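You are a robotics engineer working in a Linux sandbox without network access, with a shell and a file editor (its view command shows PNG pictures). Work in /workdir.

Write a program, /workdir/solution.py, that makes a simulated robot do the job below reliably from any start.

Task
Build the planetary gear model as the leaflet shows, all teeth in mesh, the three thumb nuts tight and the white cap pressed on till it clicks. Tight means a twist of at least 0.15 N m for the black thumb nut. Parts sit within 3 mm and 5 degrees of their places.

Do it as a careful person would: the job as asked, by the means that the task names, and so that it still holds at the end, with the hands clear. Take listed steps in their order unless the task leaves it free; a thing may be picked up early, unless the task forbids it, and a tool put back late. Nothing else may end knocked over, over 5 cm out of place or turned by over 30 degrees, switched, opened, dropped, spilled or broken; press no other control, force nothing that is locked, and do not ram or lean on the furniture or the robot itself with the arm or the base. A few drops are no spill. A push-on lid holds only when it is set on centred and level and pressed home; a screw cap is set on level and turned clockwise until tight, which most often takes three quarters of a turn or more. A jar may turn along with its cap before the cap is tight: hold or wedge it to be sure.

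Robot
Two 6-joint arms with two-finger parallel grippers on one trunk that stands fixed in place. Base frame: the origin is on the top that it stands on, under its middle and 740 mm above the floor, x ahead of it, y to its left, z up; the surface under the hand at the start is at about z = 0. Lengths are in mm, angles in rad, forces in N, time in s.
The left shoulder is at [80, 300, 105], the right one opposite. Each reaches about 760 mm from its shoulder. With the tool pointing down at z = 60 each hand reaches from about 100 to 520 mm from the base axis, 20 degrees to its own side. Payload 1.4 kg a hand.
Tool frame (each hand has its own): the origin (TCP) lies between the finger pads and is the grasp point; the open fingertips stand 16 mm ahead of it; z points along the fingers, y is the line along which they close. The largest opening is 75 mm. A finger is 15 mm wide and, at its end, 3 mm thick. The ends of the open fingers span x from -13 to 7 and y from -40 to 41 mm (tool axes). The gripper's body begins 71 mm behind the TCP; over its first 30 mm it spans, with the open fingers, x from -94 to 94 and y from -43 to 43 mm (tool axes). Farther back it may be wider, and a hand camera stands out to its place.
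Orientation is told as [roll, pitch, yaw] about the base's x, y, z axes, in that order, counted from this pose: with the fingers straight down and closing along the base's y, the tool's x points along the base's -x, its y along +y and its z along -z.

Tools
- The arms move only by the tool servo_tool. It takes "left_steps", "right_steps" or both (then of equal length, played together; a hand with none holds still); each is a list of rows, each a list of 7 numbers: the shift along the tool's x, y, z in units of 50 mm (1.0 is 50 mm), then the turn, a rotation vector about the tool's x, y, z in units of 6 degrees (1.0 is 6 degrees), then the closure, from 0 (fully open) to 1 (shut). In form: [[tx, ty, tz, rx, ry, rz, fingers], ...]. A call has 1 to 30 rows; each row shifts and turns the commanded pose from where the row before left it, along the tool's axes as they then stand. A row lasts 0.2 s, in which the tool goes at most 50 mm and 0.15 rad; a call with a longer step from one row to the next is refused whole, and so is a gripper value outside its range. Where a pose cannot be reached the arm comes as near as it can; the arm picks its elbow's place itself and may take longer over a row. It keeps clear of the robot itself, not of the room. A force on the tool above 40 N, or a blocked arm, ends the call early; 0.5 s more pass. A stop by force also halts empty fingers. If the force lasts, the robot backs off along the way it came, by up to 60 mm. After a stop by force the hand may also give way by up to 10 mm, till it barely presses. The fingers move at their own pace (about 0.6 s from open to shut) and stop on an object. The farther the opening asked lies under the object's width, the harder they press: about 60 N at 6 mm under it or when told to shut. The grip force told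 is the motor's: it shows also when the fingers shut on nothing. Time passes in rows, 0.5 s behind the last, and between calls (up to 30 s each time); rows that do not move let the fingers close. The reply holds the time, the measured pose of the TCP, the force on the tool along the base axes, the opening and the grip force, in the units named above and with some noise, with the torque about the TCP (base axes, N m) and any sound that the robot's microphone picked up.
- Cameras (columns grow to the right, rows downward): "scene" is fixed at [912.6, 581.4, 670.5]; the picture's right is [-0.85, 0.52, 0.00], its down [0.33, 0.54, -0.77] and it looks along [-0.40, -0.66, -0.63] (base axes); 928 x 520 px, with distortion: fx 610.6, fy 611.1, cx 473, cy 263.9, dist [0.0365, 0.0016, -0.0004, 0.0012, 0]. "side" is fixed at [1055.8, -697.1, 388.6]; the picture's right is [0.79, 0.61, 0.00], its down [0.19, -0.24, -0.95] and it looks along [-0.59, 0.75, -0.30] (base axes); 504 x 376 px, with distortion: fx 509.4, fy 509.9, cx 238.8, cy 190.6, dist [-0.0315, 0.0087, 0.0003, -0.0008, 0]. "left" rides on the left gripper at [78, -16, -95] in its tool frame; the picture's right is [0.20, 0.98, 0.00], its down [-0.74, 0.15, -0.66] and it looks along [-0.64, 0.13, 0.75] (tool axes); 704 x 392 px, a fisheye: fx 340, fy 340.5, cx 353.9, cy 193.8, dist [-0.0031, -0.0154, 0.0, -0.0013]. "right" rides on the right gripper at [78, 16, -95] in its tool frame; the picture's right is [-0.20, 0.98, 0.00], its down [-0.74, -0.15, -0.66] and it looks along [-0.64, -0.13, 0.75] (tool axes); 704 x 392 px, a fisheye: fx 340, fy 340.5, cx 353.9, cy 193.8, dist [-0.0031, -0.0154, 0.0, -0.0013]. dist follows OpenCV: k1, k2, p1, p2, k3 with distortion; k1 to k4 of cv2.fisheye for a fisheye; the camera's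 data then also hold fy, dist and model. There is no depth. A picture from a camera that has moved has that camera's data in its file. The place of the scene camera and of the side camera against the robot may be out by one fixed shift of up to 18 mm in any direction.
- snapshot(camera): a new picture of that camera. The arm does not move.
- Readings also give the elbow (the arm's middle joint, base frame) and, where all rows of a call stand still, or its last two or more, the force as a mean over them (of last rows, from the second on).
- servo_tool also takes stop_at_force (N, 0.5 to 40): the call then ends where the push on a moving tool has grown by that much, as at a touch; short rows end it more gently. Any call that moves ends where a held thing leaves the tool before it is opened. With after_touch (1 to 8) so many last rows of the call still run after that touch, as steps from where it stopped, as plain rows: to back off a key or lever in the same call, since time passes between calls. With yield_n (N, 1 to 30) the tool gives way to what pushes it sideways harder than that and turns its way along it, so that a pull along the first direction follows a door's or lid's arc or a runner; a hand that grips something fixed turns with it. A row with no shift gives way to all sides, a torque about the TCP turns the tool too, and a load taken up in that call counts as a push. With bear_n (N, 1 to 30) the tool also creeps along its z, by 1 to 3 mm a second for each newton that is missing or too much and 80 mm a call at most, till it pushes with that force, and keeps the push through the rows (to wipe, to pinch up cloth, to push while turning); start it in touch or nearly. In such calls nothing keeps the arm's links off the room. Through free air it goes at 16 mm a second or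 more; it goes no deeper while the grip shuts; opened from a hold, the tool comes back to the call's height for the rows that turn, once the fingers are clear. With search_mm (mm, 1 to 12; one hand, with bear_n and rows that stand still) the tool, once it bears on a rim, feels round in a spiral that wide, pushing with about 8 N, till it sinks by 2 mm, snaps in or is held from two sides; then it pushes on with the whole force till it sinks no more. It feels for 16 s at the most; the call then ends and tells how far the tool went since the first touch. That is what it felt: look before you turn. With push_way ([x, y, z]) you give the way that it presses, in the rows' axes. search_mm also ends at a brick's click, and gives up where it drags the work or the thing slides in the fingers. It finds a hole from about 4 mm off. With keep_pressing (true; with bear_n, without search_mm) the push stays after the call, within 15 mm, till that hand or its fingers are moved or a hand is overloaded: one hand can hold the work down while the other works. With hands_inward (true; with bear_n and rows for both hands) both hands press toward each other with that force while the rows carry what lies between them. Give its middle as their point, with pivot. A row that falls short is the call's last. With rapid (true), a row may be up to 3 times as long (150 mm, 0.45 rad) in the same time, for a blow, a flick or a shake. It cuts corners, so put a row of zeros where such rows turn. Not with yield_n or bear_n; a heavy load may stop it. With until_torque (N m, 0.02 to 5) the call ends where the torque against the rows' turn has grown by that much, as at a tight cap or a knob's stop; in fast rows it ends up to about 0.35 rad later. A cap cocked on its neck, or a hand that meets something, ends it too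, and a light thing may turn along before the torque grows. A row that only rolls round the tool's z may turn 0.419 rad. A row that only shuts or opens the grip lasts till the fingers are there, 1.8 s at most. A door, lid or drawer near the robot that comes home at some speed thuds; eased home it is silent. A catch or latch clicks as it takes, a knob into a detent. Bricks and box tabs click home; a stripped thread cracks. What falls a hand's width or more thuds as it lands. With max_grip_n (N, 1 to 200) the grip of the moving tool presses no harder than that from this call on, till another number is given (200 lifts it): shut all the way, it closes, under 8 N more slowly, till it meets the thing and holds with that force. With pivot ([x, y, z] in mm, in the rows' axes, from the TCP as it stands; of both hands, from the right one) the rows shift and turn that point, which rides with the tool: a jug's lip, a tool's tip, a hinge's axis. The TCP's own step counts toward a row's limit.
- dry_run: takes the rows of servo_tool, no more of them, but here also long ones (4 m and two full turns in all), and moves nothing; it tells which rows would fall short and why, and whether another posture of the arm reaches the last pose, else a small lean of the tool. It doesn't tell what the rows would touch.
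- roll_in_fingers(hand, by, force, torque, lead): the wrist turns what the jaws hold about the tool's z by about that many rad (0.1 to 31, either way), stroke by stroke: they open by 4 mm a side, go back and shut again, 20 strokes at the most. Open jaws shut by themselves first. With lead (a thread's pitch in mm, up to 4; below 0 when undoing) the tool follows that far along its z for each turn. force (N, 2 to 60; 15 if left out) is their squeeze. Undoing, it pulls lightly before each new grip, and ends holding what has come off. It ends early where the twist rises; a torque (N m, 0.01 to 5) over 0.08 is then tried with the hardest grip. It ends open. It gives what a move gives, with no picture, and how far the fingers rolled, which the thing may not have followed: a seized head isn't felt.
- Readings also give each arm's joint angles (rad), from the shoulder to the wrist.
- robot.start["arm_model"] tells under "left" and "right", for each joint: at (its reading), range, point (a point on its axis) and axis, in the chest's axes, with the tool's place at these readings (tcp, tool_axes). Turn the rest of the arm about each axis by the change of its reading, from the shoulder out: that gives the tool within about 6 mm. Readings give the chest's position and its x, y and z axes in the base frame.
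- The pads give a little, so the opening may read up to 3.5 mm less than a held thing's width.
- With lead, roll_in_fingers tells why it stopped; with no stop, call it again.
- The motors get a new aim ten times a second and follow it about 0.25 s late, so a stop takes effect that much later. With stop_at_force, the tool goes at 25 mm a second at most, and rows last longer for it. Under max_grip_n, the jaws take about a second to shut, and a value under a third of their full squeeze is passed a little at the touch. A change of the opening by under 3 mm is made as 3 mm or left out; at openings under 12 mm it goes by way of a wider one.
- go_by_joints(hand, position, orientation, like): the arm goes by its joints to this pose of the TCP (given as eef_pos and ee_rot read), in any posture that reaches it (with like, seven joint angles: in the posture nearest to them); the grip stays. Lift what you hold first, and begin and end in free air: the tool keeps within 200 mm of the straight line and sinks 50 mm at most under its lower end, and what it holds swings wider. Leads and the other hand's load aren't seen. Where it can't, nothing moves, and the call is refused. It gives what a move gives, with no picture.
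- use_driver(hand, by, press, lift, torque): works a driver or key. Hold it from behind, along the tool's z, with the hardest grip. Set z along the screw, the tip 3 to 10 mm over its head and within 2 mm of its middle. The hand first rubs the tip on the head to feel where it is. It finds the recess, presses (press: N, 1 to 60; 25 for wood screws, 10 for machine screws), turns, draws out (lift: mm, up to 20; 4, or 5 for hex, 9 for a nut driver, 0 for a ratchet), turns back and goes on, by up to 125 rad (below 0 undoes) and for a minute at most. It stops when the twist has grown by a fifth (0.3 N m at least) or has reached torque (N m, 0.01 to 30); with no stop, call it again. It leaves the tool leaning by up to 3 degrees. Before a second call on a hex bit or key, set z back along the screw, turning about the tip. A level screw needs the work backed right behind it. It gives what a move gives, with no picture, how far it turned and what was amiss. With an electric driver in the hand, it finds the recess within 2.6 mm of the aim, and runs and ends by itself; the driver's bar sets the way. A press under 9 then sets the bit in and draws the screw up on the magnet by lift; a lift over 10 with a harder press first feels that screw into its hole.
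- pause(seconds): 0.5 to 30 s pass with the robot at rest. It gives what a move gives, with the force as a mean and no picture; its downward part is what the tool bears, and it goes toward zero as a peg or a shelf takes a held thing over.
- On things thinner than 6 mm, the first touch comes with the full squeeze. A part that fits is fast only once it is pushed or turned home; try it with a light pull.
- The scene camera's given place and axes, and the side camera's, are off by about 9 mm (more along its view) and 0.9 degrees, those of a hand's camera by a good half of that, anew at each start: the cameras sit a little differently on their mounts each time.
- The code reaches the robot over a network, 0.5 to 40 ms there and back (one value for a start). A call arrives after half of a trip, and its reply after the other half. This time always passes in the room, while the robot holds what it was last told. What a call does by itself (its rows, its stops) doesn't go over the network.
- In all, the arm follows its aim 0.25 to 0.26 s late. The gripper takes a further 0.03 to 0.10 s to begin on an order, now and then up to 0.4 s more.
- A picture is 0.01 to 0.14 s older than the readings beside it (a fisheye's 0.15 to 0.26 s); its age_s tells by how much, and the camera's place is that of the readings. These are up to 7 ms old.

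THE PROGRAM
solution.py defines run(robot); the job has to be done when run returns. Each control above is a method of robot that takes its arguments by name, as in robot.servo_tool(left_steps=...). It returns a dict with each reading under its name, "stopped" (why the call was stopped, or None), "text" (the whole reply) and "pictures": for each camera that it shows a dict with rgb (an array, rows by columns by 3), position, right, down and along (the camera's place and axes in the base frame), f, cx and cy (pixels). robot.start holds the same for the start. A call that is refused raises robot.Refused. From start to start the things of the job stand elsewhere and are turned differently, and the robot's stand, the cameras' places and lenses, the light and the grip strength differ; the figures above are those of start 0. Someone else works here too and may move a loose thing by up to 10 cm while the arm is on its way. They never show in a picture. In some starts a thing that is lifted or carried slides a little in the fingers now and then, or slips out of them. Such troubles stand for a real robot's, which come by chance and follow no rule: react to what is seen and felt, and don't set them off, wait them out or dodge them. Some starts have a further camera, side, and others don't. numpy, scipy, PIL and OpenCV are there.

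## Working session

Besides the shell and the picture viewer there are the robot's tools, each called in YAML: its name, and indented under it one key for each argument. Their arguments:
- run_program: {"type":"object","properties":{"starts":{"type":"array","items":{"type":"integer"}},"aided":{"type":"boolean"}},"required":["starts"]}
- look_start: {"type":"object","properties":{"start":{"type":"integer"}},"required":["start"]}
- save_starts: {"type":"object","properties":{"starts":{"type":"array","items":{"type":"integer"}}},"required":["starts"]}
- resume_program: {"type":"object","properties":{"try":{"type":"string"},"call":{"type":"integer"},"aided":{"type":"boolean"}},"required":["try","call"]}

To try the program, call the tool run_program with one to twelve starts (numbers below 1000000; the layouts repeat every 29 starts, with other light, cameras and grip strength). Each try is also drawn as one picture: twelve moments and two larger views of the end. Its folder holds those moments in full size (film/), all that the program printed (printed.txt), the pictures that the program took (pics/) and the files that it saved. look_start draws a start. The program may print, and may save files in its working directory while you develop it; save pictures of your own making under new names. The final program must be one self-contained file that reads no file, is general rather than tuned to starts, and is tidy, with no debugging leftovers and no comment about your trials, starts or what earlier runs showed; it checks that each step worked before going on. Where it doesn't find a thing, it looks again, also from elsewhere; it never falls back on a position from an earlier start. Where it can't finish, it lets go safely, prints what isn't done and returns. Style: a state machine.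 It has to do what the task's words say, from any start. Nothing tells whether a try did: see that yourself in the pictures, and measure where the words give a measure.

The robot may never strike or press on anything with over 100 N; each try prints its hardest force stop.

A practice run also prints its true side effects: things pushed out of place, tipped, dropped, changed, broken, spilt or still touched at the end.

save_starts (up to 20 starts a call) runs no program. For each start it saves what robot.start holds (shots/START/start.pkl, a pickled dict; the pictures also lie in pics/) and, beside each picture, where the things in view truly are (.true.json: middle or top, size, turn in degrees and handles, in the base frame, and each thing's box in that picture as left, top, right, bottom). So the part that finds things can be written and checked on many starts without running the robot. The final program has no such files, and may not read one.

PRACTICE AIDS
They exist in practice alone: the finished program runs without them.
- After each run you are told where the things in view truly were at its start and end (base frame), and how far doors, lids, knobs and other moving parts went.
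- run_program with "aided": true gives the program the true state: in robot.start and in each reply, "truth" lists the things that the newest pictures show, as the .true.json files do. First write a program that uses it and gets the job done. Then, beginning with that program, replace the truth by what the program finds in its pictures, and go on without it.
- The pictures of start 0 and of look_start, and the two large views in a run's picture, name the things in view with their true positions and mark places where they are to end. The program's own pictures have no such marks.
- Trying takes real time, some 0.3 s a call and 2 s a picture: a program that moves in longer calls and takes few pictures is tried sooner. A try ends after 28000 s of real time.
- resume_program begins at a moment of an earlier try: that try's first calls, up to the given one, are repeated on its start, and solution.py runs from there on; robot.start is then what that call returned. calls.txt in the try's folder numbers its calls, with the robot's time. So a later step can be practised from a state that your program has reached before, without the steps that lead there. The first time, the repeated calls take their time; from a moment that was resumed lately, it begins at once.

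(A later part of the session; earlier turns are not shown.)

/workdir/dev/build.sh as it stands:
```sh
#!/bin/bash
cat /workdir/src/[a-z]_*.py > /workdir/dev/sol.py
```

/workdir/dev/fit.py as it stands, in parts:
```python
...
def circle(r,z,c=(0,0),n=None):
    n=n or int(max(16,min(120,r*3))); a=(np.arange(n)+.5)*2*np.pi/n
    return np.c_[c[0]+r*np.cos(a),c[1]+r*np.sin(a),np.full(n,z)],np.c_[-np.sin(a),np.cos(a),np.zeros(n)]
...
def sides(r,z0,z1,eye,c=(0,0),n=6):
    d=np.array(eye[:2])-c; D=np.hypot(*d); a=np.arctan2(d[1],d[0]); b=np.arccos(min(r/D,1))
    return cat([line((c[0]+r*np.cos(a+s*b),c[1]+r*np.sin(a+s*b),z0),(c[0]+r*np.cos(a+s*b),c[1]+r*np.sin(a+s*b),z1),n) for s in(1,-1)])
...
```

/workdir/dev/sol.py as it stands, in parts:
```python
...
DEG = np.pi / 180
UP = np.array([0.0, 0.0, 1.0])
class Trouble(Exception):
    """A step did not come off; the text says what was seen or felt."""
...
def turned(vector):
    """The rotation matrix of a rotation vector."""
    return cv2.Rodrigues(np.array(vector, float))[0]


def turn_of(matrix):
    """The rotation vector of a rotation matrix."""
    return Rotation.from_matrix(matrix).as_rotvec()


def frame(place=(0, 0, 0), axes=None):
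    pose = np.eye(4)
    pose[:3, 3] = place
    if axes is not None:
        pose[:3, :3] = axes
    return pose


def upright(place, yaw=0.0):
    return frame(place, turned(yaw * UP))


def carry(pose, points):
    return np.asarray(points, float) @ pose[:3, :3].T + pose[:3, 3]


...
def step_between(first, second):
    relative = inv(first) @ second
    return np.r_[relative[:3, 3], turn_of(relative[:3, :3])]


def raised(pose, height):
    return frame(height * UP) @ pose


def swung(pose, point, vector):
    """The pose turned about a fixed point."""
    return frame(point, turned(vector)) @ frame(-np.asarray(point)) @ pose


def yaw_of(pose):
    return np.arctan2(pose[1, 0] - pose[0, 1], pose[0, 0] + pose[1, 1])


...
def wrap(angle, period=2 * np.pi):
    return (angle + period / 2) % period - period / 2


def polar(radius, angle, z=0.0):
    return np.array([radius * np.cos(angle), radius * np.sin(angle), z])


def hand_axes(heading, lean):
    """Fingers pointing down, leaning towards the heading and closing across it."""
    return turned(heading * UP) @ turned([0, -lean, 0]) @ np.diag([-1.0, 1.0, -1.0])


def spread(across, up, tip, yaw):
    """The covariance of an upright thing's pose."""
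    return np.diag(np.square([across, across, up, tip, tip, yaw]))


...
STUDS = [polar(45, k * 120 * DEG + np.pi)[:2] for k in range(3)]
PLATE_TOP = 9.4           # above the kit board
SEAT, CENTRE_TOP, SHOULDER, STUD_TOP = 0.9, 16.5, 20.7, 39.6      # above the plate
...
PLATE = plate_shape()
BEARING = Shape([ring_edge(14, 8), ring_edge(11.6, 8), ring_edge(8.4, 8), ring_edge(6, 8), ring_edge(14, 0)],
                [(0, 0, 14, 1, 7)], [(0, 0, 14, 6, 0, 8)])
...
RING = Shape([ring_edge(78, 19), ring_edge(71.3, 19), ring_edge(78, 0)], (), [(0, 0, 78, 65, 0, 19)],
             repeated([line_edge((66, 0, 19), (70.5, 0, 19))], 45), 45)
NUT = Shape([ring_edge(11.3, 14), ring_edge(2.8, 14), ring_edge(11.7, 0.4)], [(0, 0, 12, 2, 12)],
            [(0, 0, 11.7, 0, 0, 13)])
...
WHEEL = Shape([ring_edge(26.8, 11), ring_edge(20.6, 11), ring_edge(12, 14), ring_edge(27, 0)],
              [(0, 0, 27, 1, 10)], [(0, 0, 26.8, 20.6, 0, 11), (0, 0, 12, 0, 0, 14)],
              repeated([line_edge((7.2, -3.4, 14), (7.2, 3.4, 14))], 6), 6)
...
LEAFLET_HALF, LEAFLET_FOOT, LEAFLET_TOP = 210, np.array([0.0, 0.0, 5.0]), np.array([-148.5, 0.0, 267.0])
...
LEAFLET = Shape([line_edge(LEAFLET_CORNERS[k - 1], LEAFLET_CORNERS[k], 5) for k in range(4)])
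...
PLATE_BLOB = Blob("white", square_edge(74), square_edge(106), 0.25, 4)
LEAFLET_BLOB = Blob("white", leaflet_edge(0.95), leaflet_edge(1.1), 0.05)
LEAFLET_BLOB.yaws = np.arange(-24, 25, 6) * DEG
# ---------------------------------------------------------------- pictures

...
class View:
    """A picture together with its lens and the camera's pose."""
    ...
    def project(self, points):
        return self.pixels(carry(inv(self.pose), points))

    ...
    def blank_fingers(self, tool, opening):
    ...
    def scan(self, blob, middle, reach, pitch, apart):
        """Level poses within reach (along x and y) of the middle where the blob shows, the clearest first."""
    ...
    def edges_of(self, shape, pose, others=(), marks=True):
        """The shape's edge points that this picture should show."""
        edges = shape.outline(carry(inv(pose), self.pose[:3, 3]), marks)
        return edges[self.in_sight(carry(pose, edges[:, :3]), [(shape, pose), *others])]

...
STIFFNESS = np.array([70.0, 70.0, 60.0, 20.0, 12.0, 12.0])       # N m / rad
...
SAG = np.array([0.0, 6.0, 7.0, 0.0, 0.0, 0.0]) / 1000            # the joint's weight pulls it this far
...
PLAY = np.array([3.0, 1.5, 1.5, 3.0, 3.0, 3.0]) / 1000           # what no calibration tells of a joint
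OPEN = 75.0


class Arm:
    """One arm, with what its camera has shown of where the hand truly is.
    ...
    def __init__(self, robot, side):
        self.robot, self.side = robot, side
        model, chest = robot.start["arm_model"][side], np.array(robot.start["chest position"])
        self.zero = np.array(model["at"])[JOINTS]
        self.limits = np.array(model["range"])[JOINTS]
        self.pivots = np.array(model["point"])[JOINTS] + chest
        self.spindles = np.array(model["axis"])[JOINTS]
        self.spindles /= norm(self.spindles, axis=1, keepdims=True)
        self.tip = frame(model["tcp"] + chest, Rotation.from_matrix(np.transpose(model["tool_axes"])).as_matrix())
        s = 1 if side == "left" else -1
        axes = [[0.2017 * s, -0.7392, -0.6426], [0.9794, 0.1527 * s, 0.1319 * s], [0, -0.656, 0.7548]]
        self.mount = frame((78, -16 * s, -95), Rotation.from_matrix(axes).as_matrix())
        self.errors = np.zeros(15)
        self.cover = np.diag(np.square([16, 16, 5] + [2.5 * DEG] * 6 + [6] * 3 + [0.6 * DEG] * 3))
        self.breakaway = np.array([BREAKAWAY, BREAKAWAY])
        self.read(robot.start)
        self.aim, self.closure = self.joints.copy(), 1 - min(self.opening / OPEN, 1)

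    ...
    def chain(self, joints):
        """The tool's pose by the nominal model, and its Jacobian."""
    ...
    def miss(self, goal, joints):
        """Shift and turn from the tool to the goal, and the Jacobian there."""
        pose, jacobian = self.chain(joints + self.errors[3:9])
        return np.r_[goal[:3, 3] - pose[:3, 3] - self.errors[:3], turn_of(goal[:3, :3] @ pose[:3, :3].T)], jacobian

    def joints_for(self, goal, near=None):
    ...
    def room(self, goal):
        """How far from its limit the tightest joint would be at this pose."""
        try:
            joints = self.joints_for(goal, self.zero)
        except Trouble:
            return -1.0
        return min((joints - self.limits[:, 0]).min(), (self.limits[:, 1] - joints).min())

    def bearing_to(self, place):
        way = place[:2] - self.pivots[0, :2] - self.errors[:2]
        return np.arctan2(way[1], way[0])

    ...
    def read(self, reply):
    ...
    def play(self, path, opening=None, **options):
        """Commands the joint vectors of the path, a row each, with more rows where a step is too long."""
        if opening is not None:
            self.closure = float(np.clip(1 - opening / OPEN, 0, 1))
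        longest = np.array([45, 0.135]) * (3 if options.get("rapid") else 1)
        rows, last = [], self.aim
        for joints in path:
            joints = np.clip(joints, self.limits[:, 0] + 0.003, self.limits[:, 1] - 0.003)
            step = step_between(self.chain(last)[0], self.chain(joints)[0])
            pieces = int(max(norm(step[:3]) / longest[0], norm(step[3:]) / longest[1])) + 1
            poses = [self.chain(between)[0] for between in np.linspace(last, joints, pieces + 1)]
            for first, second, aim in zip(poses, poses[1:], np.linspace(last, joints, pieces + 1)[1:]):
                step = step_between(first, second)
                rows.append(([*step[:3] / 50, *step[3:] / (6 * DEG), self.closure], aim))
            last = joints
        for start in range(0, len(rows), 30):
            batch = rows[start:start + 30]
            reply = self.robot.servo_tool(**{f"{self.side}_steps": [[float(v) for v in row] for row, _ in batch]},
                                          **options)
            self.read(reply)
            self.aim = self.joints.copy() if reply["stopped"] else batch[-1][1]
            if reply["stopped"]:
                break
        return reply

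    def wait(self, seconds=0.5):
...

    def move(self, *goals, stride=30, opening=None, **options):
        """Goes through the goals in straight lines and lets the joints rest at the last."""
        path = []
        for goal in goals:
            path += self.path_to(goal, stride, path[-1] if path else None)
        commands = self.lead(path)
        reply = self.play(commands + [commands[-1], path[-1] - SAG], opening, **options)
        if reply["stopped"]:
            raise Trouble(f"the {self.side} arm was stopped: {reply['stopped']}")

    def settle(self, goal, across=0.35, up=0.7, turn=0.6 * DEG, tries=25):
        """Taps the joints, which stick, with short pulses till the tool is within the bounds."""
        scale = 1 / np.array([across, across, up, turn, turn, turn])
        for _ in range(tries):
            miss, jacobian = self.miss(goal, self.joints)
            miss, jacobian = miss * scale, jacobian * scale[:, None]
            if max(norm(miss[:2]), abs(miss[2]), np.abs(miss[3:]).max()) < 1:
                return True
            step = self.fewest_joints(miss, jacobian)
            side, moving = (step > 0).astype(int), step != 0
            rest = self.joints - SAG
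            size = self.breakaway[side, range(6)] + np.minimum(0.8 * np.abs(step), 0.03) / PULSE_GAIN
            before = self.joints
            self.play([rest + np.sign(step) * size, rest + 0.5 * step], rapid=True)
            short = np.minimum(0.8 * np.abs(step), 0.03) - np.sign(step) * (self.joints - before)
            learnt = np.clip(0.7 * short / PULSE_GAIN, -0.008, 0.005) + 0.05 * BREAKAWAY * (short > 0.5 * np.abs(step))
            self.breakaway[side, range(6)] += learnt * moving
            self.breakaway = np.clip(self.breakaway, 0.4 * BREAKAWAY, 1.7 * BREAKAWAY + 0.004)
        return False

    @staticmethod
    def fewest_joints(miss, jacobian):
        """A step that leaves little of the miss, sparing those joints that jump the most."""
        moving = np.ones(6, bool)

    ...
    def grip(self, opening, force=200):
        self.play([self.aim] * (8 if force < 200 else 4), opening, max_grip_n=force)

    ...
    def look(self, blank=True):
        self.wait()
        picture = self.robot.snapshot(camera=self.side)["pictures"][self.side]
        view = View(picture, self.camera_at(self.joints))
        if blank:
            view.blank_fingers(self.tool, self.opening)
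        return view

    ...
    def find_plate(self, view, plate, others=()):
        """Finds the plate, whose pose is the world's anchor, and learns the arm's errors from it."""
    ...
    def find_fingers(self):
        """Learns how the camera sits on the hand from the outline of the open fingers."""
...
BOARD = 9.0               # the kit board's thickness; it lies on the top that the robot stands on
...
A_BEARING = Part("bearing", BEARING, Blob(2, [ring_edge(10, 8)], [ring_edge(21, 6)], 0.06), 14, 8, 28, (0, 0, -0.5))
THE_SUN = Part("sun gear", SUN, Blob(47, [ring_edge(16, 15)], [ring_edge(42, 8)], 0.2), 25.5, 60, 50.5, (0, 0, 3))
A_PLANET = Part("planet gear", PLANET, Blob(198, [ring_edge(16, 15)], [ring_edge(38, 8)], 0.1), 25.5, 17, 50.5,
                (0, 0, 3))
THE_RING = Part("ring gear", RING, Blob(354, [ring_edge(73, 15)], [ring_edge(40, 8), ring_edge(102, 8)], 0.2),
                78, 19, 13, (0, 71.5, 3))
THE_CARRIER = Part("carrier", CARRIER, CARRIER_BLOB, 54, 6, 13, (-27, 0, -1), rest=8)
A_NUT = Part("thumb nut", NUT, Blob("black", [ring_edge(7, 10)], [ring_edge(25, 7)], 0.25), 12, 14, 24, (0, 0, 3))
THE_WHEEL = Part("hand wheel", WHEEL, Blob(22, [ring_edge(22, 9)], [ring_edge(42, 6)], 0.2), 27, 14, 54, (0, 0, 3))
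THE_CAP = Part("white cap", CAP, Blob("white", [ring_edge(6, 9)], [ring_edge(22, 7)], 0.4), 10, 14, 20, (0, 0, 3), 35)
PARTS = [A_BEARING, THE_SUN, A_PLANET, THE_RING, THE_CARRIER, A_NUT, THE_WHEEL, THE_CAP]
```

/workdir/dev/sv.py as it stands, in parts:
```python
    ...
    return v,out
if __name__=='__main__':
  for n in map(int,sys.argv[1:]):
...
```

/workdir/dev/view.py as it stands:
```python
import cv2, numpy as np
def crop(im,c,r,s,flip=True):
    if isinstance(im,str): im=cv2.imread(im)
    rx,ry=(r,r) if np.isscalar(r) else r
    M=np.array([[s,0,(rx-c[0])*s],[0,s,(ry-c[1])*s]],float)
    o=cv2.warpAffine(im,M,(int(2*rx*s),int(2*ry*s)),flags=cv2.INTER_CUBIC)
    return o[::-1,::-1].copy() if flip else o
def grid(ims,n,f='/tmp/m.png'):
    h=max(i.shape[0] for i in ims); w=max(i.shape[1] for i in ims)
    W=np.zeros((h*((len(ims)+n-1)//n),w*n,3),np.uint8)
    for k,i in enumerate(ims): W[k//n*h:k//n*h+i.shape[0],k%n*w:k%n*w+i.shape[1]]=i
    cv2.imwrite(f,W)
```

```bash
cd /workdir; df -h . | tail -1; python3 - <<'E'
p='src/d_arm.py'; s=open(p).read()
s=s.replace('''OPEN = 75.0
''','''STRETCHED = 0.62                                                  # below this the elbow is too straight to work with
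FOLDED = np.array([0.0, -0.35, 1.45, 1.25, 1.57, 0.0])            # the hand drawn in, above the leaflet
PARKED, ACROSS = -0.9, 1.5                                        # the folded arm swung outwards or inwards
FINGERTIP = np.array([5.5, 0.0, 18.3])                            # the leaning fingers' lowest point
OPEN = 75.0
''')
s=s.replace("np.square([16, 16, 5]","np.square([22, 22, 5]")
s=s.replace('''        s = 1 if side == "left" else -1
''','''        s = self.outwards = 1 if side == "left" else -1
''')
s=s.replace('''        return min((joints - self.limits[:, 0]).min(), (self.limits[:, 1] - joints).min())
''','''        return min((joints - self.limits[:, 0]).min(), (self.limits[:, 1] - joints).min(), joints[2] - STRETCHED)

    def eased(self, goal):
        """The pose, leaning outwards as much more as the arm needs to reach it."""
        across = self.bearing_to(goal[:3, 3]) + np.pi / 2
        for lean in np.arange(0, 40, 2) * DEG:
            pose = swung(goal, goal[:3, 3], polar(-lean, across))
            if self.room(pose) > 0.03:
                return pose
        raise Trouble(f"the {self.side} arm cannot reach {goal[:3, 3].round()}")
''')
s=s.replace('''            self.aim = self.joints.copy() if reply["stopped"] else batch[-1][1]
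            if reply["stopped"]:
                break
        return reply
''','''            self.aim = self.joints.copy() if reply["stopped"] else batch[-1][1]
            if reply["stopped"]:
                raise Trouble(f"the {self.side} arm was stopped: {reply['stopped']}")
''')
s=s.replace('''        reply = self.play(commands + [commands[-1], path[-1] - SAG], opening, **options)
        if reply["stopped"]:
            raise Trouble(f"the {self.side} arm was stopped: {reply['stopped']}")
''','''        self.play(commands + [commands[-1], path[-1] - SAG], opening, **options)

    def travel(self, goal, height, opening=None):
        """Goes up to the height, across, and down to the goal."""
        corners = [raised(pose, height - pose[2, 3]) for pose in (self.tool, goal) if pose[2, 3] < height - 5]
        self.move(*[self.eased(pose) for pose in corners + [goal]], opening=opening)

    def fold(self, swing):
        """Draws the arm in and swings it about its base."""
        self.play([np.r_[self.aim[0], FOLDED[1:]]] + [np.r_[swing, FOLDED[1:]]] * 2)

    def bend_for(self, joints, point, force):
        """How far the command must lie beyond the joints for the tool to press down at the point."""
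        pose, jacobian = self.chain(joints + self.errors[3:9])
        lever = point - pose[:3, 3] - self.errors[:3]
        return jacobian.T @ np.r_[-UP, np.cross(lever, -UP)] * force / 1000 / STIFFNESS

    def press(self, goal, point, force, rows=6):
        """Presses straight down at the point, with the given force once the tool is at the goal."""
        joints = self.joints_for(goal, self.joints)
        command = joints - SAG + self.bend_for(joints, point, force)
        self.play(list(np.linspace(self.aim, command, rows + 1)[1:]) + [command] * 2)

    def relax(self):
        """Takes back the command to where the joints are."""
        for _ in range(2):
            self.play(list(np.linspace(self.aim, self.joints - SAG, 3)[1:]))
''')
s=s.replace("def settle(self, goal, across=0.35, up=0.7, turn=0.6 * DEG, tries=25):","def settle(self, goal, across=0.35, up=0.7, turn=0.7 * DEG, tries=10):")
s=s.replace("def move(self, *goals, stride=30, opening=None, **options):","def move(self, *goals, stride=30, opening=None):").replace("path[-1] - SAG], opening, **options)","path[-1] - SAG], opening)")
s=s.replace('''        self.play([self.aim] * (8 if force < 200 else 4), opening, max_grip_n=force)''','''        self.play([self.aim] * (6 if force < 200 else 2), opening, max_grip_n=force)''')
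open(p,'w').write(s)

p='src/e_parts.py'; s=open(p).read()
s=s.rstrip('\n')+'''


class Job:
    """One part to be fitted on the plate, at the slot (x, y), till its underside is at the height seat.

    It is threaded over a pin's top at the height tip and begins to fit closely at the height mouth.
    The hand's heading at the slot is free, or one of headings (in the plate's frame).
    """

    def __init__(self, part, slot, tip, mouth, seat, push=0.0, headings=None):
        self.part, self.slot, self.push, self.headings = part, np.array(slot), push, headings
        self.tip, self.mouth, self.seat = tip, mouth, seat
        self.failures = 0

    def at(self, height, yaw=0.0):
        return upright((*self.slot, height), yaw)


def leaflet_steps():
    """The leaflet's steps; the jobs within one step may be done in any order."""
    centre, sun_top, hex_top = (0, 0), SEAT + 60, SEAT + 50
    return [
        [Job(A_BEARING, centre, None, CENTRE_TOP, SEAT, 30)]
        + [Job(A_BEARING, at, STUD_TOP, SHOULDER, SEAT, 30) for at in STUDS],
        [Job(THE_SUN, centre, CENTRE_TOP, SEAT + 8, SEAT, 30)],
        [Job(A_PLANET, at, STUD_TOP, SEAT + 17, SEAT, 30, np.arctan2(at[1], at[0]) + np.r_[-30:31:6, 150:211:6] * DEG)
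         for at in (STUDS[1], STUDS[2], STUDS[0])],
        [Job(THE_RING, centre, None, SEAT + 17, 0, 10, np.arange(30, 360, 120) * DEG)],
        [Job(THE_CARRIER, centre, sun_top, hex_top, SHOULDER, 10, np.arange(0, 360, 120) * DEG)],
        [Job(A_NUT, at, None, STUD_TOP, SHOULDER + 6) for at in (STUDS[0], STUDS[2], STUDS[1])],
        [Job(THE_WHEEL, centre, sun_top, hex_top, hex_top - 14, 10)],
        [Job(THE_CAP, centre, None, sun_top, hex_top, 30)],
    ]


'''
open(p,'w').write(s)
E
cat > src/f_builder.py <<'E'
# ---------------------------------------------------------------- the work, as a state machine

TRAVEL = 110.0            # at this height of the TCP, what the fingers hold clears everything on the board
ASIDE = 130.0             # how far the leaflet is slid out of the working arm's way
SLOPE = (LEAFLET_TOP - LEAFLET_FOOT) / norm(LEAFLET_TOP - LEAFLET_FOOT)


def hand_pose(place, heading, lean):
    return frame(place, hand_axes(heading * DEG, lean * DEG))


def heading_of(tool):
    return np.arctan2(-tool[0, 1], tool[1, 1])


def grasp_pose(part, middle, heading, lean):
    """The tool's pose for holding the part whose underside's middle is given."""
    axes = hand_axes(heading, lean)
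    return frame(carry(upright(middle, heading), part.hold - (3, 0, 0)) - axes @ FINGERTIP, axes)


def on_level(pose, eye, height):
    """The upright pose at the given height that lies on the line of sight to the pose."""
    way = pose[:3, 3] - eye
    return upright(eye + way * (height - eye[2]) / way[2], yaw_of(pose))


class Builder:
    """Each state is a method that returns the next state."""

    def __init__(self, robot):
        self.robot = robot
        self.arms = [Arm(robot, "right"), Arm(robot, "left")]
        self.arm = None
        self.steps = leaflet_steps()
        self.built = []           # (part, pose on the plate)
        self.loose = []           # (part, pose) of what waits on the board
        self.plate = self.scene_camera = self.leaflet = self.leaflet_home = None
        self.job = self.spot = self.lean = self.held = self.yaw = self.base = None

    # -- the fixed camera

    def scene(self):
        return View(self.robot.snapshot(camera="scene")["pictures"]["scene"], self.scene_camera)

    def standing(self):
        return [(part.shape, self.plate @ pose) for part, pose in self.built]

    def survey(self):
        """Finds the plate, which from then on is the anchor for all cameras and both arms."""
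        view = self.scene()
        spots = view.scan(PLATE_BLOB, np.array([450, 0, BOARD + PLATE_TOP]), (200, 320), 8, 100)
        fits = [view.track(PLATE, spot @ upright((0, 0, 0), turn), spread(6, 8, DEG, 5 * DEG))
                for spot in spots[:2] for turn in np.arange(4) * np.pi / 2]
        if not fits or max(fit.support for fit in fits) < 0.7:
            raise Trouble("the plate is not in the scene picture")
        seen = max(fits, key=lambda fit: fit.support).pose
        self.plate = on_level(seen, view.pose[:3, 3], BOARD + PLATE_TOP)
        self.scene_camera = self.plate @ inv(seen) @ view.pose
        return self.calibrate

    def calibrate(self):
        """Shows each hand's camera its own fingers and then the plate from several sides."""
        for arm in self.arms:
            s = arm.outwards
            arm.move(hand_pose((330, s * 400, 130), s * 20, 0), hand_pose((250, s * 450, 80), s * 38, -5))
            if not (arm.find_fingers() or arm.find_fingers()):
                raise Trouble(f"the {arm.side} camera does not show the fingers")
            arm.move(hand_pose((330, s * 400, 140), s * 20, 10))
            for x, y, z, heading, lean in ((420, 220, 110, 60, 28), (470, 190, 105, 85, 33), (380, 180, 120, 45, 23)):
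                arm.move(hand_pose((x, s * y, z), -s * heading, lean))
                arm.find_plate(arm.look(), self.plate)
            arm.move(hand_pose((400, s * 300, 140), 0, 15))
            arm.fold(PARKED)
        self.leaflet = self.leaflet_home = self.find_leaflet(self.scene())
        return self.take_stock

    def find_leaflet(self, view, near=None):
        guesses = [near] if near is not None else view.scan(LEAFLET_BLOB, np.array([280, 0, 0]), (96, 240), 8, 60)[:3]
        fits = [view.track(LEAFLET, guess, spread(10, 4, 0.7 * DEG, 3 * DEG), tries=3) for guess in guesses]
        if not fits or max(fit.support for fit in fits) < 0.6:
            if near is None:
                raise Trouble("the leaflet is not in the scene picture")
            return self.find_leaflet(view)
        return on_level(max(fits, key=lambda fit: fit.support).pose, view.pose[:3, 3], 0)

    def is_free(self, part, pose, others):
        """Whether the part could lie there, beside the plate and the other (part, pose) pairs."""
        return (np.abs(carry(inv(self.plate), pose[:3, 3])[:2]).max() > 88 + part.radius
                and all(norm(pose[:2, 3] - place[:2, 3]) > part.radius + other.radius - 8 for other, place in others))

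    def take_stock(self):
        """Notes where the parts that are still wanted lie."""
        view, self.loose = self.scene(), []
        for part in sorted(PARTS, key=lambda part: -part.radius):
            wanted = sum(job.part is part for step in self.steps for job in step)
            middle = np.r_[self.plate[:2, 3] + (25, 0), BOARD + part.rest]
            spots = view.scan(part.blob, middle, (175, 480), 3 if part.radius < 20 else 5, 2 * part.radius)
            self.loose += [(part, spot) for spot in spots if self.is_free(part, spot, self.loose)][:wanted]
        return self.choose_job

    # -- the leaflet's stand, which is in the way of either arm

    def slide_leaflet(self, arm, goal):
        """Pinches the leaflet's top edge and slides its stand along the board to the goal."""
        s = arm.outwards
        arm.fold(ACROSS)
        self.leaflet = self.find_leaflet(self.scene(), self.leaflet)
        along = s * 40 + min(0, s * (self.leaflet[1, 3] - goal[1, 3])) * s - self.leaflet[1, 3]
        pinch = frame(LEAFLET_TOP - 10 * SLOPE + (0, np.clip(along, -150, 150), 0),
                      turned([0, np.arctan2(SLOPE[0], SLOPE[2]), 0]) @ hand_axes(-s * 90 * DEG, 35 * DEG))
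        arm.move(self.leaflet @ frame(65 * SLOPE) @ pinch)
        arm.move(self.leaflet @ pinch, stride=15)
        arm.settle(self.leaflet @ pinch, 3, 3, 2 * DEG, 4)
        arm.grip(0, 40)
        if arm.opening > 1.2:
            self.leaflet = self.find_leaflet(self.scene(), self.leaflet)
            pinch = inv(self.leaflet) @ arm.tool
            ahead = frame((0, self.leaflet[1, 3] - goal[1, 3], 0)) @ goal
            arm.move(raised(ahead @ pinch, 4), raised(goal @ pinch, 4), goal @ pinch, stride=10)
            self.leaflet = goal
        arm.grip(OPEN)
        arm.move(frame(65 * SLOPE) @ arm.tool, stride=15)
        arm.play([np.r_[ACROSS, FOLDED[1:]]])
        arm.fold(0)
        self.leaflet = self.find_leaflet(self.scene(), self.leaflet)

    def bring_leaflet(self, arm, y):
        goal = upright((self.leaflet_home[0, 3] + 12, y, 0), yaw_of(self.leaflet_home))
        for _ in range(3):
            if norm(self.leaflet[:2, 3] - goal[:2, 3]) > 22:
                self.slide_leaflet(arm, goal)
        if norm(self.leaflet[:2, 3] - goal[:2, 3]) > 30:
            raise Trouble("the leaflet's stand does not slide")

    def withdraw(self, swing):
        """Takes the working arm up and away from the board."""
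        arm = self.arm
        arm.travel(hand_pose((400, arm.outwards * 300, 150), 0, 15), TRAVEL + 15, OPEN)
        arm.fold(swing)

    def change_arms(self):
        """Parks one arm and makes room for the other, which then learns its errors close to the plate."""
        if self.arm:
            self.withdraw(PARKED)
        arm = self.arm = self.arm_for(self.spot)
        s = arm.outwards
        self.bring_leaflet(arm, -s * ASIDE)
        arm.fold(0)
        arm.play([arm.joints_for(hand_pose((400, s * 300, 150), 0, 15))])
        if not self.built or arm.cover[0, 0] > 9:
            for x, y, z, heading, lean in ((0, 0, 115, 35, 30), (30, 45, 110, -10, 30), (-10, 0, 110, 70, 33)):
                arm.move(arm.eased(hand_pose((*self.plate[:2, 3] + (x, s * y), z), -s * heading, lean)))
                arm.find_plate(arm.look(), self.plate, self.standing())
        return self.find_part

    # -- choosing, finding and taking a part

    def arm_for(self, spot):
        return self.arms[int(spot[1, 3] > self.plate[1, 3])]

    def choose_job(self):
        self.steps = [step for step in self.steps if step]
        if not self.steps:
            return self.tidy_up
        part = self.steps[0][0].part
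        spots = [spot for other, spot in self.loose if other is part]
        if not spots:
            raise Trouble(f"no {part.name} is to be seen")
        self.spot = min(spots, key=lambda spot: (self.arm_for(spot) is not (self.arm or self.arms[0]),
                                                 norm(spot[:2, 3] - self.plate[:2, 3])))
        self.loose = [(other, spot) for other, spot in self.loose if spot is not self.spot]
        arm = self.arm_for(self.spot)
        self.job = self.steps[0][0]
        if part is A_BEARING:
            self.job = min(self.steps[0], key=lambda job: norm(carry(self.plate, (*job.slot, 0)) - arm.pivots[0]))
        return self.find_part if arm is self.arm else self.change_arms

    def slot_heading(self):
        """The hand's heading at the slot: of those that the job allows, the nearest to the arm's own."""
        bearing = self.arm.bearing_to(carry(self.plate, (*self.job.slot, 0)))
        if self.job.headings is None:
            return bearing
        turns = wrap(self.job.headings + yaw_of(self.plate) - bearing)
        return bearing + turns[np.abs(turns).argmin()]

    def pick_heading(self):
        bearing = self.arm.bearing_to(self.spot[:3, 3])
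        if self.job.part is THE_CARRIER:
            return bearing + wrap(yaw_of(self.spot) - bearing, 120 * DEG)
        return bearing

    def least_lean(self):
        """The least lean of the fingers at which the arm has room both at the part and at its slot."""
        job, heading = self.job, self.slot_heading()
        swing = {A_NUT: 30, THE_WHEEL: 30, A_PLANET: 9}.get(job.part, 4) * DEG
        top = carry(self.plate, (*job.slot, (job.tip or job.mouth) + 4))
        poses = [(self.spot[:3, 3] + 10 * UP, self.pick_heading()), (top, heading - swing), (top, heading + swing)]
        for lean in np.arange(20, 45) * DEG:
            if all(self.arm.room(grasp_pose(job.part, place, way, lean)) > 0.14 for place, way in poses):
                return lean
        raise Trouble(f"the {job.part.name} is out of the {self.arm.side} arm's reach")

    def grasp_at(self, height):
        return raised(grasp_pose(self.job.part, self.spot[:3, 3], self.pick_heading(), self.lean), height)

    def find_part(self):
        """Looks for the part from above the place where it was last seen."""
        arm, part = self.arm, self.job.part
        self.lean = self.least_lean()
        arm.travel(self.grasp_at(50), TRAVEL, OPEN)
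        view = arm.look()
        spots = view.scan(part.blob, np.r_[self.spot[:2, 3], BOARD + part.rest], (129, 129), 3, 2 * part.radius)
        for spot in sorted(spots, key=lambda spot: norm(spot[:3, 3] - self.spot[:3, 3])):
            fit = view.track(part.shape, spot, spread(4, 3, 0.4 * DEG, 5 * DEG), turn_known=part is THE_CARRIER)
            if fit.support > 0.5 and self.is_free(part, fit.pose, []):
                moved = norm(fit.pose[:2, 3] - self.spot[:2, 3])
                self.spot = upright(fit.pose[:3, 3], yaw_of(fit.pose))
                return self.take_part if moved < 20 else self.find_part
        raise Trouble(f"the {part.name} is not where it was")

    def take_part(self):
        arm, part = self.arm, self.job.part
        arm.move(self.grasp_at(14), stride=10, opening=min(OPEN, part.width + 22))
        fit = arm.look().track(part.shape, self.spot, spread(2, 2, 0.4 * DEG, 2 * DEG))
        if fit.support < 0.5:
            return self.find_part
        self.spot = upright(fit.pose[:3, 3], yaw_of(fit.pose))
        arm.settle(self.grasp_at(12), 1.2, 4, 1.5 * DEG, 4)
        arm.move(self.grasp_at(0), stride=4)
        if part.hold[2] > 0 or part.rest:
            arm.settle(self.grasp_at(0), 1.5, 1, 1.5 * DEG, 3)
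        self.held = inv(arm.tool) @ self.spot
        arm.grip(0, part.squeeze)
        arm.move(raised(arm.tool, 12), stride=6)
        self.see_held(arm.look(), 2.5)
        return self.carry_part

    def see_held(self, view, doubt):
        """Measures how the part sits in the fingers."""
        arm, part = self.arm, self.job.part
        if abs(arm.opening + 1 - part.width) < 4:
            for size in (doubt, 3 * doubt):
                fit = view.track(part.shape, arm.tool @ self.held, spread(size, size, size * DEG, 2 * size * DEG),
                                 [(PLATE, self.plate)] + self.standing())
                if fit.support > 0.5:
                    self.held = inv(arm.tool) @ fit.pose
                    return
        raise Trouble(f"the {part.name} is not in the fingers")

    # -- fitting it

    def tool_for(self, height):
        """The tool's pose that has the held part at this height above its slot."""
        return self.base @ self.job.at(height, self.yaw) @ inv(self.held)

    def offset(self):
        """Where the held part is: off the slot's axis (x, y) and above the plate (z)."""
        return carry(inv(self.base), (self.arm.tool @ self.held)[:3, 3]) - (*self.job.slot, 0)

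    def sight(self):
        """Measures the plate and the held part in one picture."""
        arm, view = self.arm, self.arm.look()
        fit = arm.find_plate(view, self.plate, self.standing() + [(self.job.part.shape, arm.tool @ self.held)])
        if fit is None:
            raise Trouble("the plate does not show in the hand's picture")
        self.base = fit.pose
        self.see_held(view, 1)
        return view

    def free_yaw(self):
        """The part's turn on the plate when the hand has its heading at the slot."""
        tool = self.base @ inv(self.held)
        return wrap(self.slot_heading() - heading_of(tool))

    def carry_part(self):
        job = self.job
        self.base = self.plate
        self.yaw = self.free_yaw()
        self.arm.travel(self.tool_for(max(job.tip or 0, job.mouth, STUD_TOP) + 12), TRAVEL)
        view = self.sight()
        self.yaw = self.meshing_yaw(view, self.free_yaw())
        return self.thread_part

    def gear_yaw(self, view, index):
        """Measures the turn of a gear that is on the plate."""
        part, pose = self.built[index]
        others = [(PLATE, self.base), (self.job.part.shape, self.arm.tool @ self.held)]
        others += [(other.shape, self.base @ place) for other, place in self.built if place is not pose]
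        fit = view.track(part.shape, self.base @ pose, spread(0.4, 0.4, 0.3 * DEG, DEG), others, False, 0)
        return yaw_of(inv(self.base) @ fit.pose)

    def meshing_yaw(self, view, yaw):
        """The turn nearest to the given one at which the held part fits those on the plate."""
        part, kinds = self.job.part, [part for part, _ in self.built]
        if part is A_PLANET and THE_SUN in kinds:
            return yaw + wrap(-self.gear_yaw(view, kinds.index(THE_SUN)) - yaw, 24 * DEG)
        if part is THE_RING:
            phases = [np.exp(15j * self.gear_yaw(view, k)) for k, kind in enumerate(kinds) if kind is A_PLANET]
            return yaw + wrap(np.angle(sum(phases)) / 45 + 4 * DEG - yaw, 8 * DEG)
        if part is THE_CARRIER:
            return yaw + wrap(-yaw, 120 * DEG)
        if part is THE_WHEEL:
            return yaw + wrap(self.gear_yaw(view, kinds.index(THE_SUN)) - yaw, 60 * DEG)
        return yaw

    def thread_part(self):
        """Lowers the part over the pin's tip, where it has play, to just above the close fit."""
        arm, job = self.arm, self.job
        if job.tip:
            arm.move(self.tool_for(job.tip + 4), stride=5)
            arm.settle(self.tool_for(job.tip + 4), 1.2, 2.5, 1.2 * DEG, 5)
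        arm.move(self.tool_for(job.mouth + 3), stride=4)
        self.sight()
        return self.line_up

    def line_up(self):
        arm, job = self.arm, self.job
        for _ in range(5):
            arm.settle(self.tool_for(job.mouth + 1.8), 0.35, 0.9)
            self.sight()
            if norm(self.offset()[:2]) < 0.55 and self.offset()[2] < job.mouth + 3.2:
                break
        return self.push_home

    def push_home(self):
        arm, job = self.arm, self.job
        arm.move(self.tool_for(job.mouth - 3), self.tool_for(job.seat), stride=2.5)
        self.sight()
        for force in (8, 15, 22, 29):
            if force <= job.push + 1:
                arm.press(self.tool_for(job.seat), carry(self.base, (*job.slot, job.seat)), force)
                self.sight()
        arm.relax()
        self.sight()
        return self.screw_nut if job.part is A_NUT else self.let_go

    def screw_nut(self):
        return self.let_go

    def let_go(self):
        arm, job = self.arm, self.job
        pose = arm.tool @ self.held
        arm.grip(job.part.width + 10)
        arm.move(arm.eased(raised(arm.tool, 25)), stride=6)
        view = arm.look()
        fit = arm.find_plate(view, self.plate, self.standing() + [(job.part.shape, pose)])
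        self.base = fit.pose if fit else self.base
        fit = view.track(job.part.shape, pose, spread(1, 2, DEG, 3 * DEG), [(PLATE, self.base)] + self.standing())
        self.built.append((job.part, inv(self.base) @ fit.pose))
        self.steps[0].remove(job)
        return self.choose_job

    # -- the end

    def tidy_up(self):
        """Puts the leaflet back and takes the hands away."""
        self.withdraw(0)
        self.bring_leaflet(self.arm, self.leaflet_home[1, 3])
        self.arm.fold(PARKED)
E
cat > dev/dv.py <<'E'
import sys,os,pickle,time,glob,io; sys.path.insert(0,'/workdir/dev')
import sol
from sol import *
np.set_printoptions(precision=2,suppress=True,linewidth=200)
NAMES={id(v):k for k,v in vars(sol).items() if isinstance(v,(Shape,Part,Blob))}
def pp(T): return '%s r%s'%(T[:3,3],turn_of(T[:3,:3])/DEG)
def sd(c): return np.sqrt(np.diag(c))/np.array([1,1,1,DEG,DEG,DEG])
def errs(a): return '%s %s | %s %s'%(a.errors[:3],a.errors[3:9]/DEG,a.errors[9:12],a.errors[12:]/DEG)
class P(pickle.Pickler):
    def persistent_id(s,o):
        if isinstance(o,Log): return 'robot'
        return NAMES.get(id(o))
class U(pickle.Unpickler):
    robot=None
    def persistent_load(s,k): return s.robot if k=='robot' else getattr(sol,k)
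def dump(o,f): P(f).dump(o); f.flush()
def load(f,robot=None):
    u=U(open(f,'rb') if isinstance(f,str) else f); u.robot=robot; return u.load()
def loadall(name):
    out=[]
    with open(name,'rb') as f:
        while True:
            try: out.append(load(f))
            except (EOFError,pickle.UnpicklingError): return out
class Log:
    """wraps the robot, keeps every reply (without pixels)"""
    def __init__(s,robot,n=0,budget=1e9):
        s.r=robot; s.start=robot.start; s.Refused=robot.Refused; s.f=open('log.pkl','wb'); s.n=n; s.t0=time.time(); s.budget=budget; s.time=0; s.truth=None
    def __getattr__(s,name):
        if name.startswith('__'): raise AttributeError(name)
        def f(**kw):
            if time.time()-s.t0>s.budget: raise SystemError('dev budget')
            t=time.time(); o=getattr(s.r,name)(**kw); s.n+=1; s.time=o.get('time_s',s.time); s.truth=o.get('truth',s.truth)
            e={k:v for k,v in o.items() if k!='pictures'}; e['real']=time.time()-t
            dump((s.n,name,kw,e),s.f)
            for l in o.get('text','').split('\n'):
                if name!='snapshot' and l.strip() and not l.startswith(('left_','right_','time_s','chest','left joints','right joints','stops so','truth')): print('  [%d] %s'%(s.n,l[:220]))
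            for p in o.get('pictures',{}).values(): p['call']=s.n
            return o
        return f
FITS=[None]
def hook():
    FITS[0]=open('fits.pkl','wb'); os.makedirs('im',exist_ok=True)
    init,track,blank=View.__init__,View.track,View.blank_fingers
    def i2(s,pic,pose=None):
        init(s,pic,pose); s.call=pic.get('call',0); s.meta={k:v for k,v in pic.items() if k!='rgb'}; s.fingers=None
        cv2.imwrite('im/%04d.png'%s.call,np.asarray(pic['rgb'])[...,::-1])
    def b2(s,tool,opening): blank(s,tool,opening); s.fingers=(inv(s.pose)@tool,opening)
    def t2(s,shape,pose,cover,others=(),*a,**k):
        f=track(s,shape,pose,cover,others,*a,**k)
        dump(dict(call=s.call,meta=s.meta,cam=s.pose,fingers=s.fingers,shape=shape if id(shape) in NAMES else None,start=pose,cover=cover,others=[o for o in others if id(o[0]) in NAMES],args=(a,k),fit=f),FITS[0])
        d=step_between(pose,f.pose); print('    #%d %s %.2f/%d %s d%s %s'%(s.call,NAMES.get(id(shape),'?'),f.support,f.count,f.pose[:3,3],d[:3],d[3:]/DEG)); return f
    View.__init__,View.track,View.blank_fingers=i2,t2,b2
    settle=Arm.settle
    def s2(a,goal,*x,**k):
        n=a.robot.n; ok=settle(a,goal,*x,**k); m=a.miss(goal,a.joints)[0]; print('    settle',ok,a.robot.n-n,m[:3],m[3:]/DEG,'q2 %.2f'%a.joints[2]); return ok
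    Arm.settle=s2
    sight=Builder.sight
    def g2(b,*x,**k):
        v=sight(b,*x,**k); T=inv(b.base)@b.arm.tool@b.held; print('   => off',b.offset(),'tip',T[:2,2]/DEG,'yaw %.1f'%(wrap(yaw_of(T)-b.yaw)/DEG),'F',b.arm.force,'w',b.arm.opening,truth(b)); return v
    Builder.sight=g2
def truth(b):
    tr=b.robot.truth
    if not tr or b.job is None: return ''
    base=[t for t in tr if 'base' in t['name']]; key={'hand wheel':'wheel','white cap':'cap','carrier':'carrier'}.get(b.job.part.name,b.job.part.name)
    c=[t for t in tr if key in t['name']]
    if not c or not base: return ''
    B=np.array(base[0]['centre']); s=B[:2]+b.job.slot; t=min(c,key=lambda t:norm(t['centre'][:2]-s))
    return 'TRUE %s z %.1f yaw %s tilt %s base %s'%(t['centre'][:2]-s,t['foot_top_z'][0]-base[0]['foot_top_z'][0]-PLATE_TOP,t['yaw'],t['tilt'],B)
def viewof(run,r):
    pic=dict(r['meta']); pic['rgb']=cv2.imread('%s/im/%04d.png'%(run,r['call']))[...,::-1]; v=View(pic,r['cam'])
    if r['fingers'] is not None: v.blank_fingers(r['cam']@r['fingers'][0],r['fingers'][1])
    return v
def drive(robot,setup=None,ckpt=None,budget=1e9,state=None,stop=None):
    r=Log(robot,budget=budget); hook(); os.makedirs('ck',exist_ok=True)
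    if ckpt: r.n,name,b=load(ckpt,r); st=getattr(b,state or name)
    else: b=Builder(r); st=b.survey
    if setup: setup(b)
    try:
        while st:
            with open('ck/%04d_%s.pkl'%(r.n,st.__name__),'wb') as f: dump((r.n,st.__name__,b),f)
            print('## %d %s %s t=%.0f real=%.0f'%(r.n,st.__name__,'%s %s'%(b.job.part.name,b.job.slot) if b.job else '',r.time,time.time()-r.t0),flush=True)
            if stop and stop(b,st.__name__): break
            st=b.advance(st) if hasattr(b,'advance') else st()
    except Exception as e:
        import traceback; print(traceback.format_exc()[-500:])
    print('END call',r.n,'t=%.0f real=%.0f'%(r.time,time.time()-r.t0)); print(' '*1500)
    return b
def startno(): return int(os.getcwd().split('start')[-1])
E
cat > dev/ov.py <<'E'
"""ov.py RUN call call ... [-z zoom] : overlays of the fits made in these pictures"""
from dv import *
from view import grid
def overlay(run,recs,s=2,box=None,last=False,dots=True):
    v=viewof(run,recs[0]); im=cv2.resize(np.clip(v.rgb[...,::-1],0,255).astype('u1'),None,fx=s,fy=s,interpolation=cv2.INTER_CUBIC)
    for r in recs:
        if r['shape'] is None or not dots: continue
        v.pose=r['cam']; e=v.edges_of(r['shape'],r['fit'].pose,r['others'])
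        if len(e):
            for u in (v.project(carry(r['fit'].pose,e[:,:3]))+.5)*s-.5: cv2.circle(im,(int(u[0]*16),int(u[1]*16)),int(7*s**.7+3),(255,0,255) if r['shape'] is PLATE else (0,255,0) if r['shape'] in(RING,BEARING,WHEEL,NUT) else (0,0,255),-1,cv2.LINE_AA,4)
    if v.fisheye: im=im[::-1,::-1]
    if box: im=im[int(box[1]*s):int(box[3]*s),int(box[0]*s):int(box[2]*s)]
    im=im.copy(); cv2.putText(im,str(recs[0]['call']),(4,18),0,.6,(0,255,255),2); return im
if __name__=='__main__':
    import argparse; A=argparse.ArgumentParser(); A.add_argument('run'); A.add_argument('calls',type=int,nargs='+'); A.add_argument('-z',type=float,default=2); A.add_argument('-b',default='200,90,500,340'); A.add_argument('-n',type=int,default=3); A.add_argument('-r',action='store_true'); a=A.parse_args()
    run=glob.glob('/workdir/runs/'+a.run)[0]; R=loadall(run+'/fits.pkl'); box=None if a.b=='all' else list(map(int,a.b.split(',')))
    grid([overlay(run,[r for r in R if r['call']==c],a.z,box,dots=not a.r) for c in a.calls],a.n)
E
dev/build.sh; cat > solution.py <<'E'
import sys; sys.path.insert(0,'/workdir/dev')
from dv import *
def run(robot):
    n=startno()
    def setup(b):
        S=b.steps
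        if n==1: b.steps=[S[4],S[5][:1]]
        if n==2: b.steps=[S[0][:1],S[1],S[6],S[7]]
        if n==3: b.steps=[S[0][1:2],S[2][2:],S[3]]
        if n==4: b.steps=[S[5][:1],S[7]]
        if n in(2,):
            f=Builder.take_stock
            def take_stock(s):
                t=s.steps; s.steps=leaflet_steps(); r=f(s); s.steps=t; s.loose=[(p,T) for p,T in s.loose if T[1,3]>0]; return r
            Builder.take_stock=take_stock
    drive(robot,setup,budget=900)
E
python3 -c "
import sys; sys.path.insert(0,'dev'); import dv, ov"
```

```text
/dev/vda        252G  2.1G   80G   3% /
```

```bash
cd /workdir; cat > solution.py <<'E'
import sys; sys.path.insert(0,'/workdir/dev')
from dv import *
def screw_nut(b):
    a=b.arm; mid=b.yaw; now=0
    def turn(to):
        nonlocal now
        z=b.offset()[2]-(1 if a.opening<25 else 0); G=[]
        for t in np.linspace(now,to,int(abs(to-now)/6)+2)[1:]:
            b.yaw=mid+t*DEG; G.append(b.tool_for(z))
        a.move(*G,stride=36); now=to; m=a.miss(G[-1],a.joints)[0]; print('   turned',to,m[:3],m[3:]/DEG,'M',a.moment,'F',a.force,'w',a.opening)
    for k in range(14):
        turn(-35)
        if k%2==0 or k<4: b.sight()
        a.grip(34); turn(35); a.grip(0,20)
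    return b.let_go
Builder.screw_nut=screw_nut
def run(robot):
    n=startno()
    def setup(b):
        S=b.steps
        if n==1: b.steps=[S[4],S[5][:1]]
        if n==2: b.steps=[S[0][:1],S[1],S[6],S[7]]
        if n==3: b.steps=[S[0][1:2],S[2][2:],S[3]]
        if n==4: b.steps=[S[5][:1]]
        if n in(2,):
            f=Builder.take_stock
            def take_stock(s):
                t=s.steps; s.steps=leaflet_steps(); r=f(s); s.steps=t; s.loose=[(p,T) for p,T in s.loose if T[1,3]>0]; return r
            Builder.take_stock=take_stock
    drive(robot,setup,budget=1200)
E
```

```text
(no output)
```

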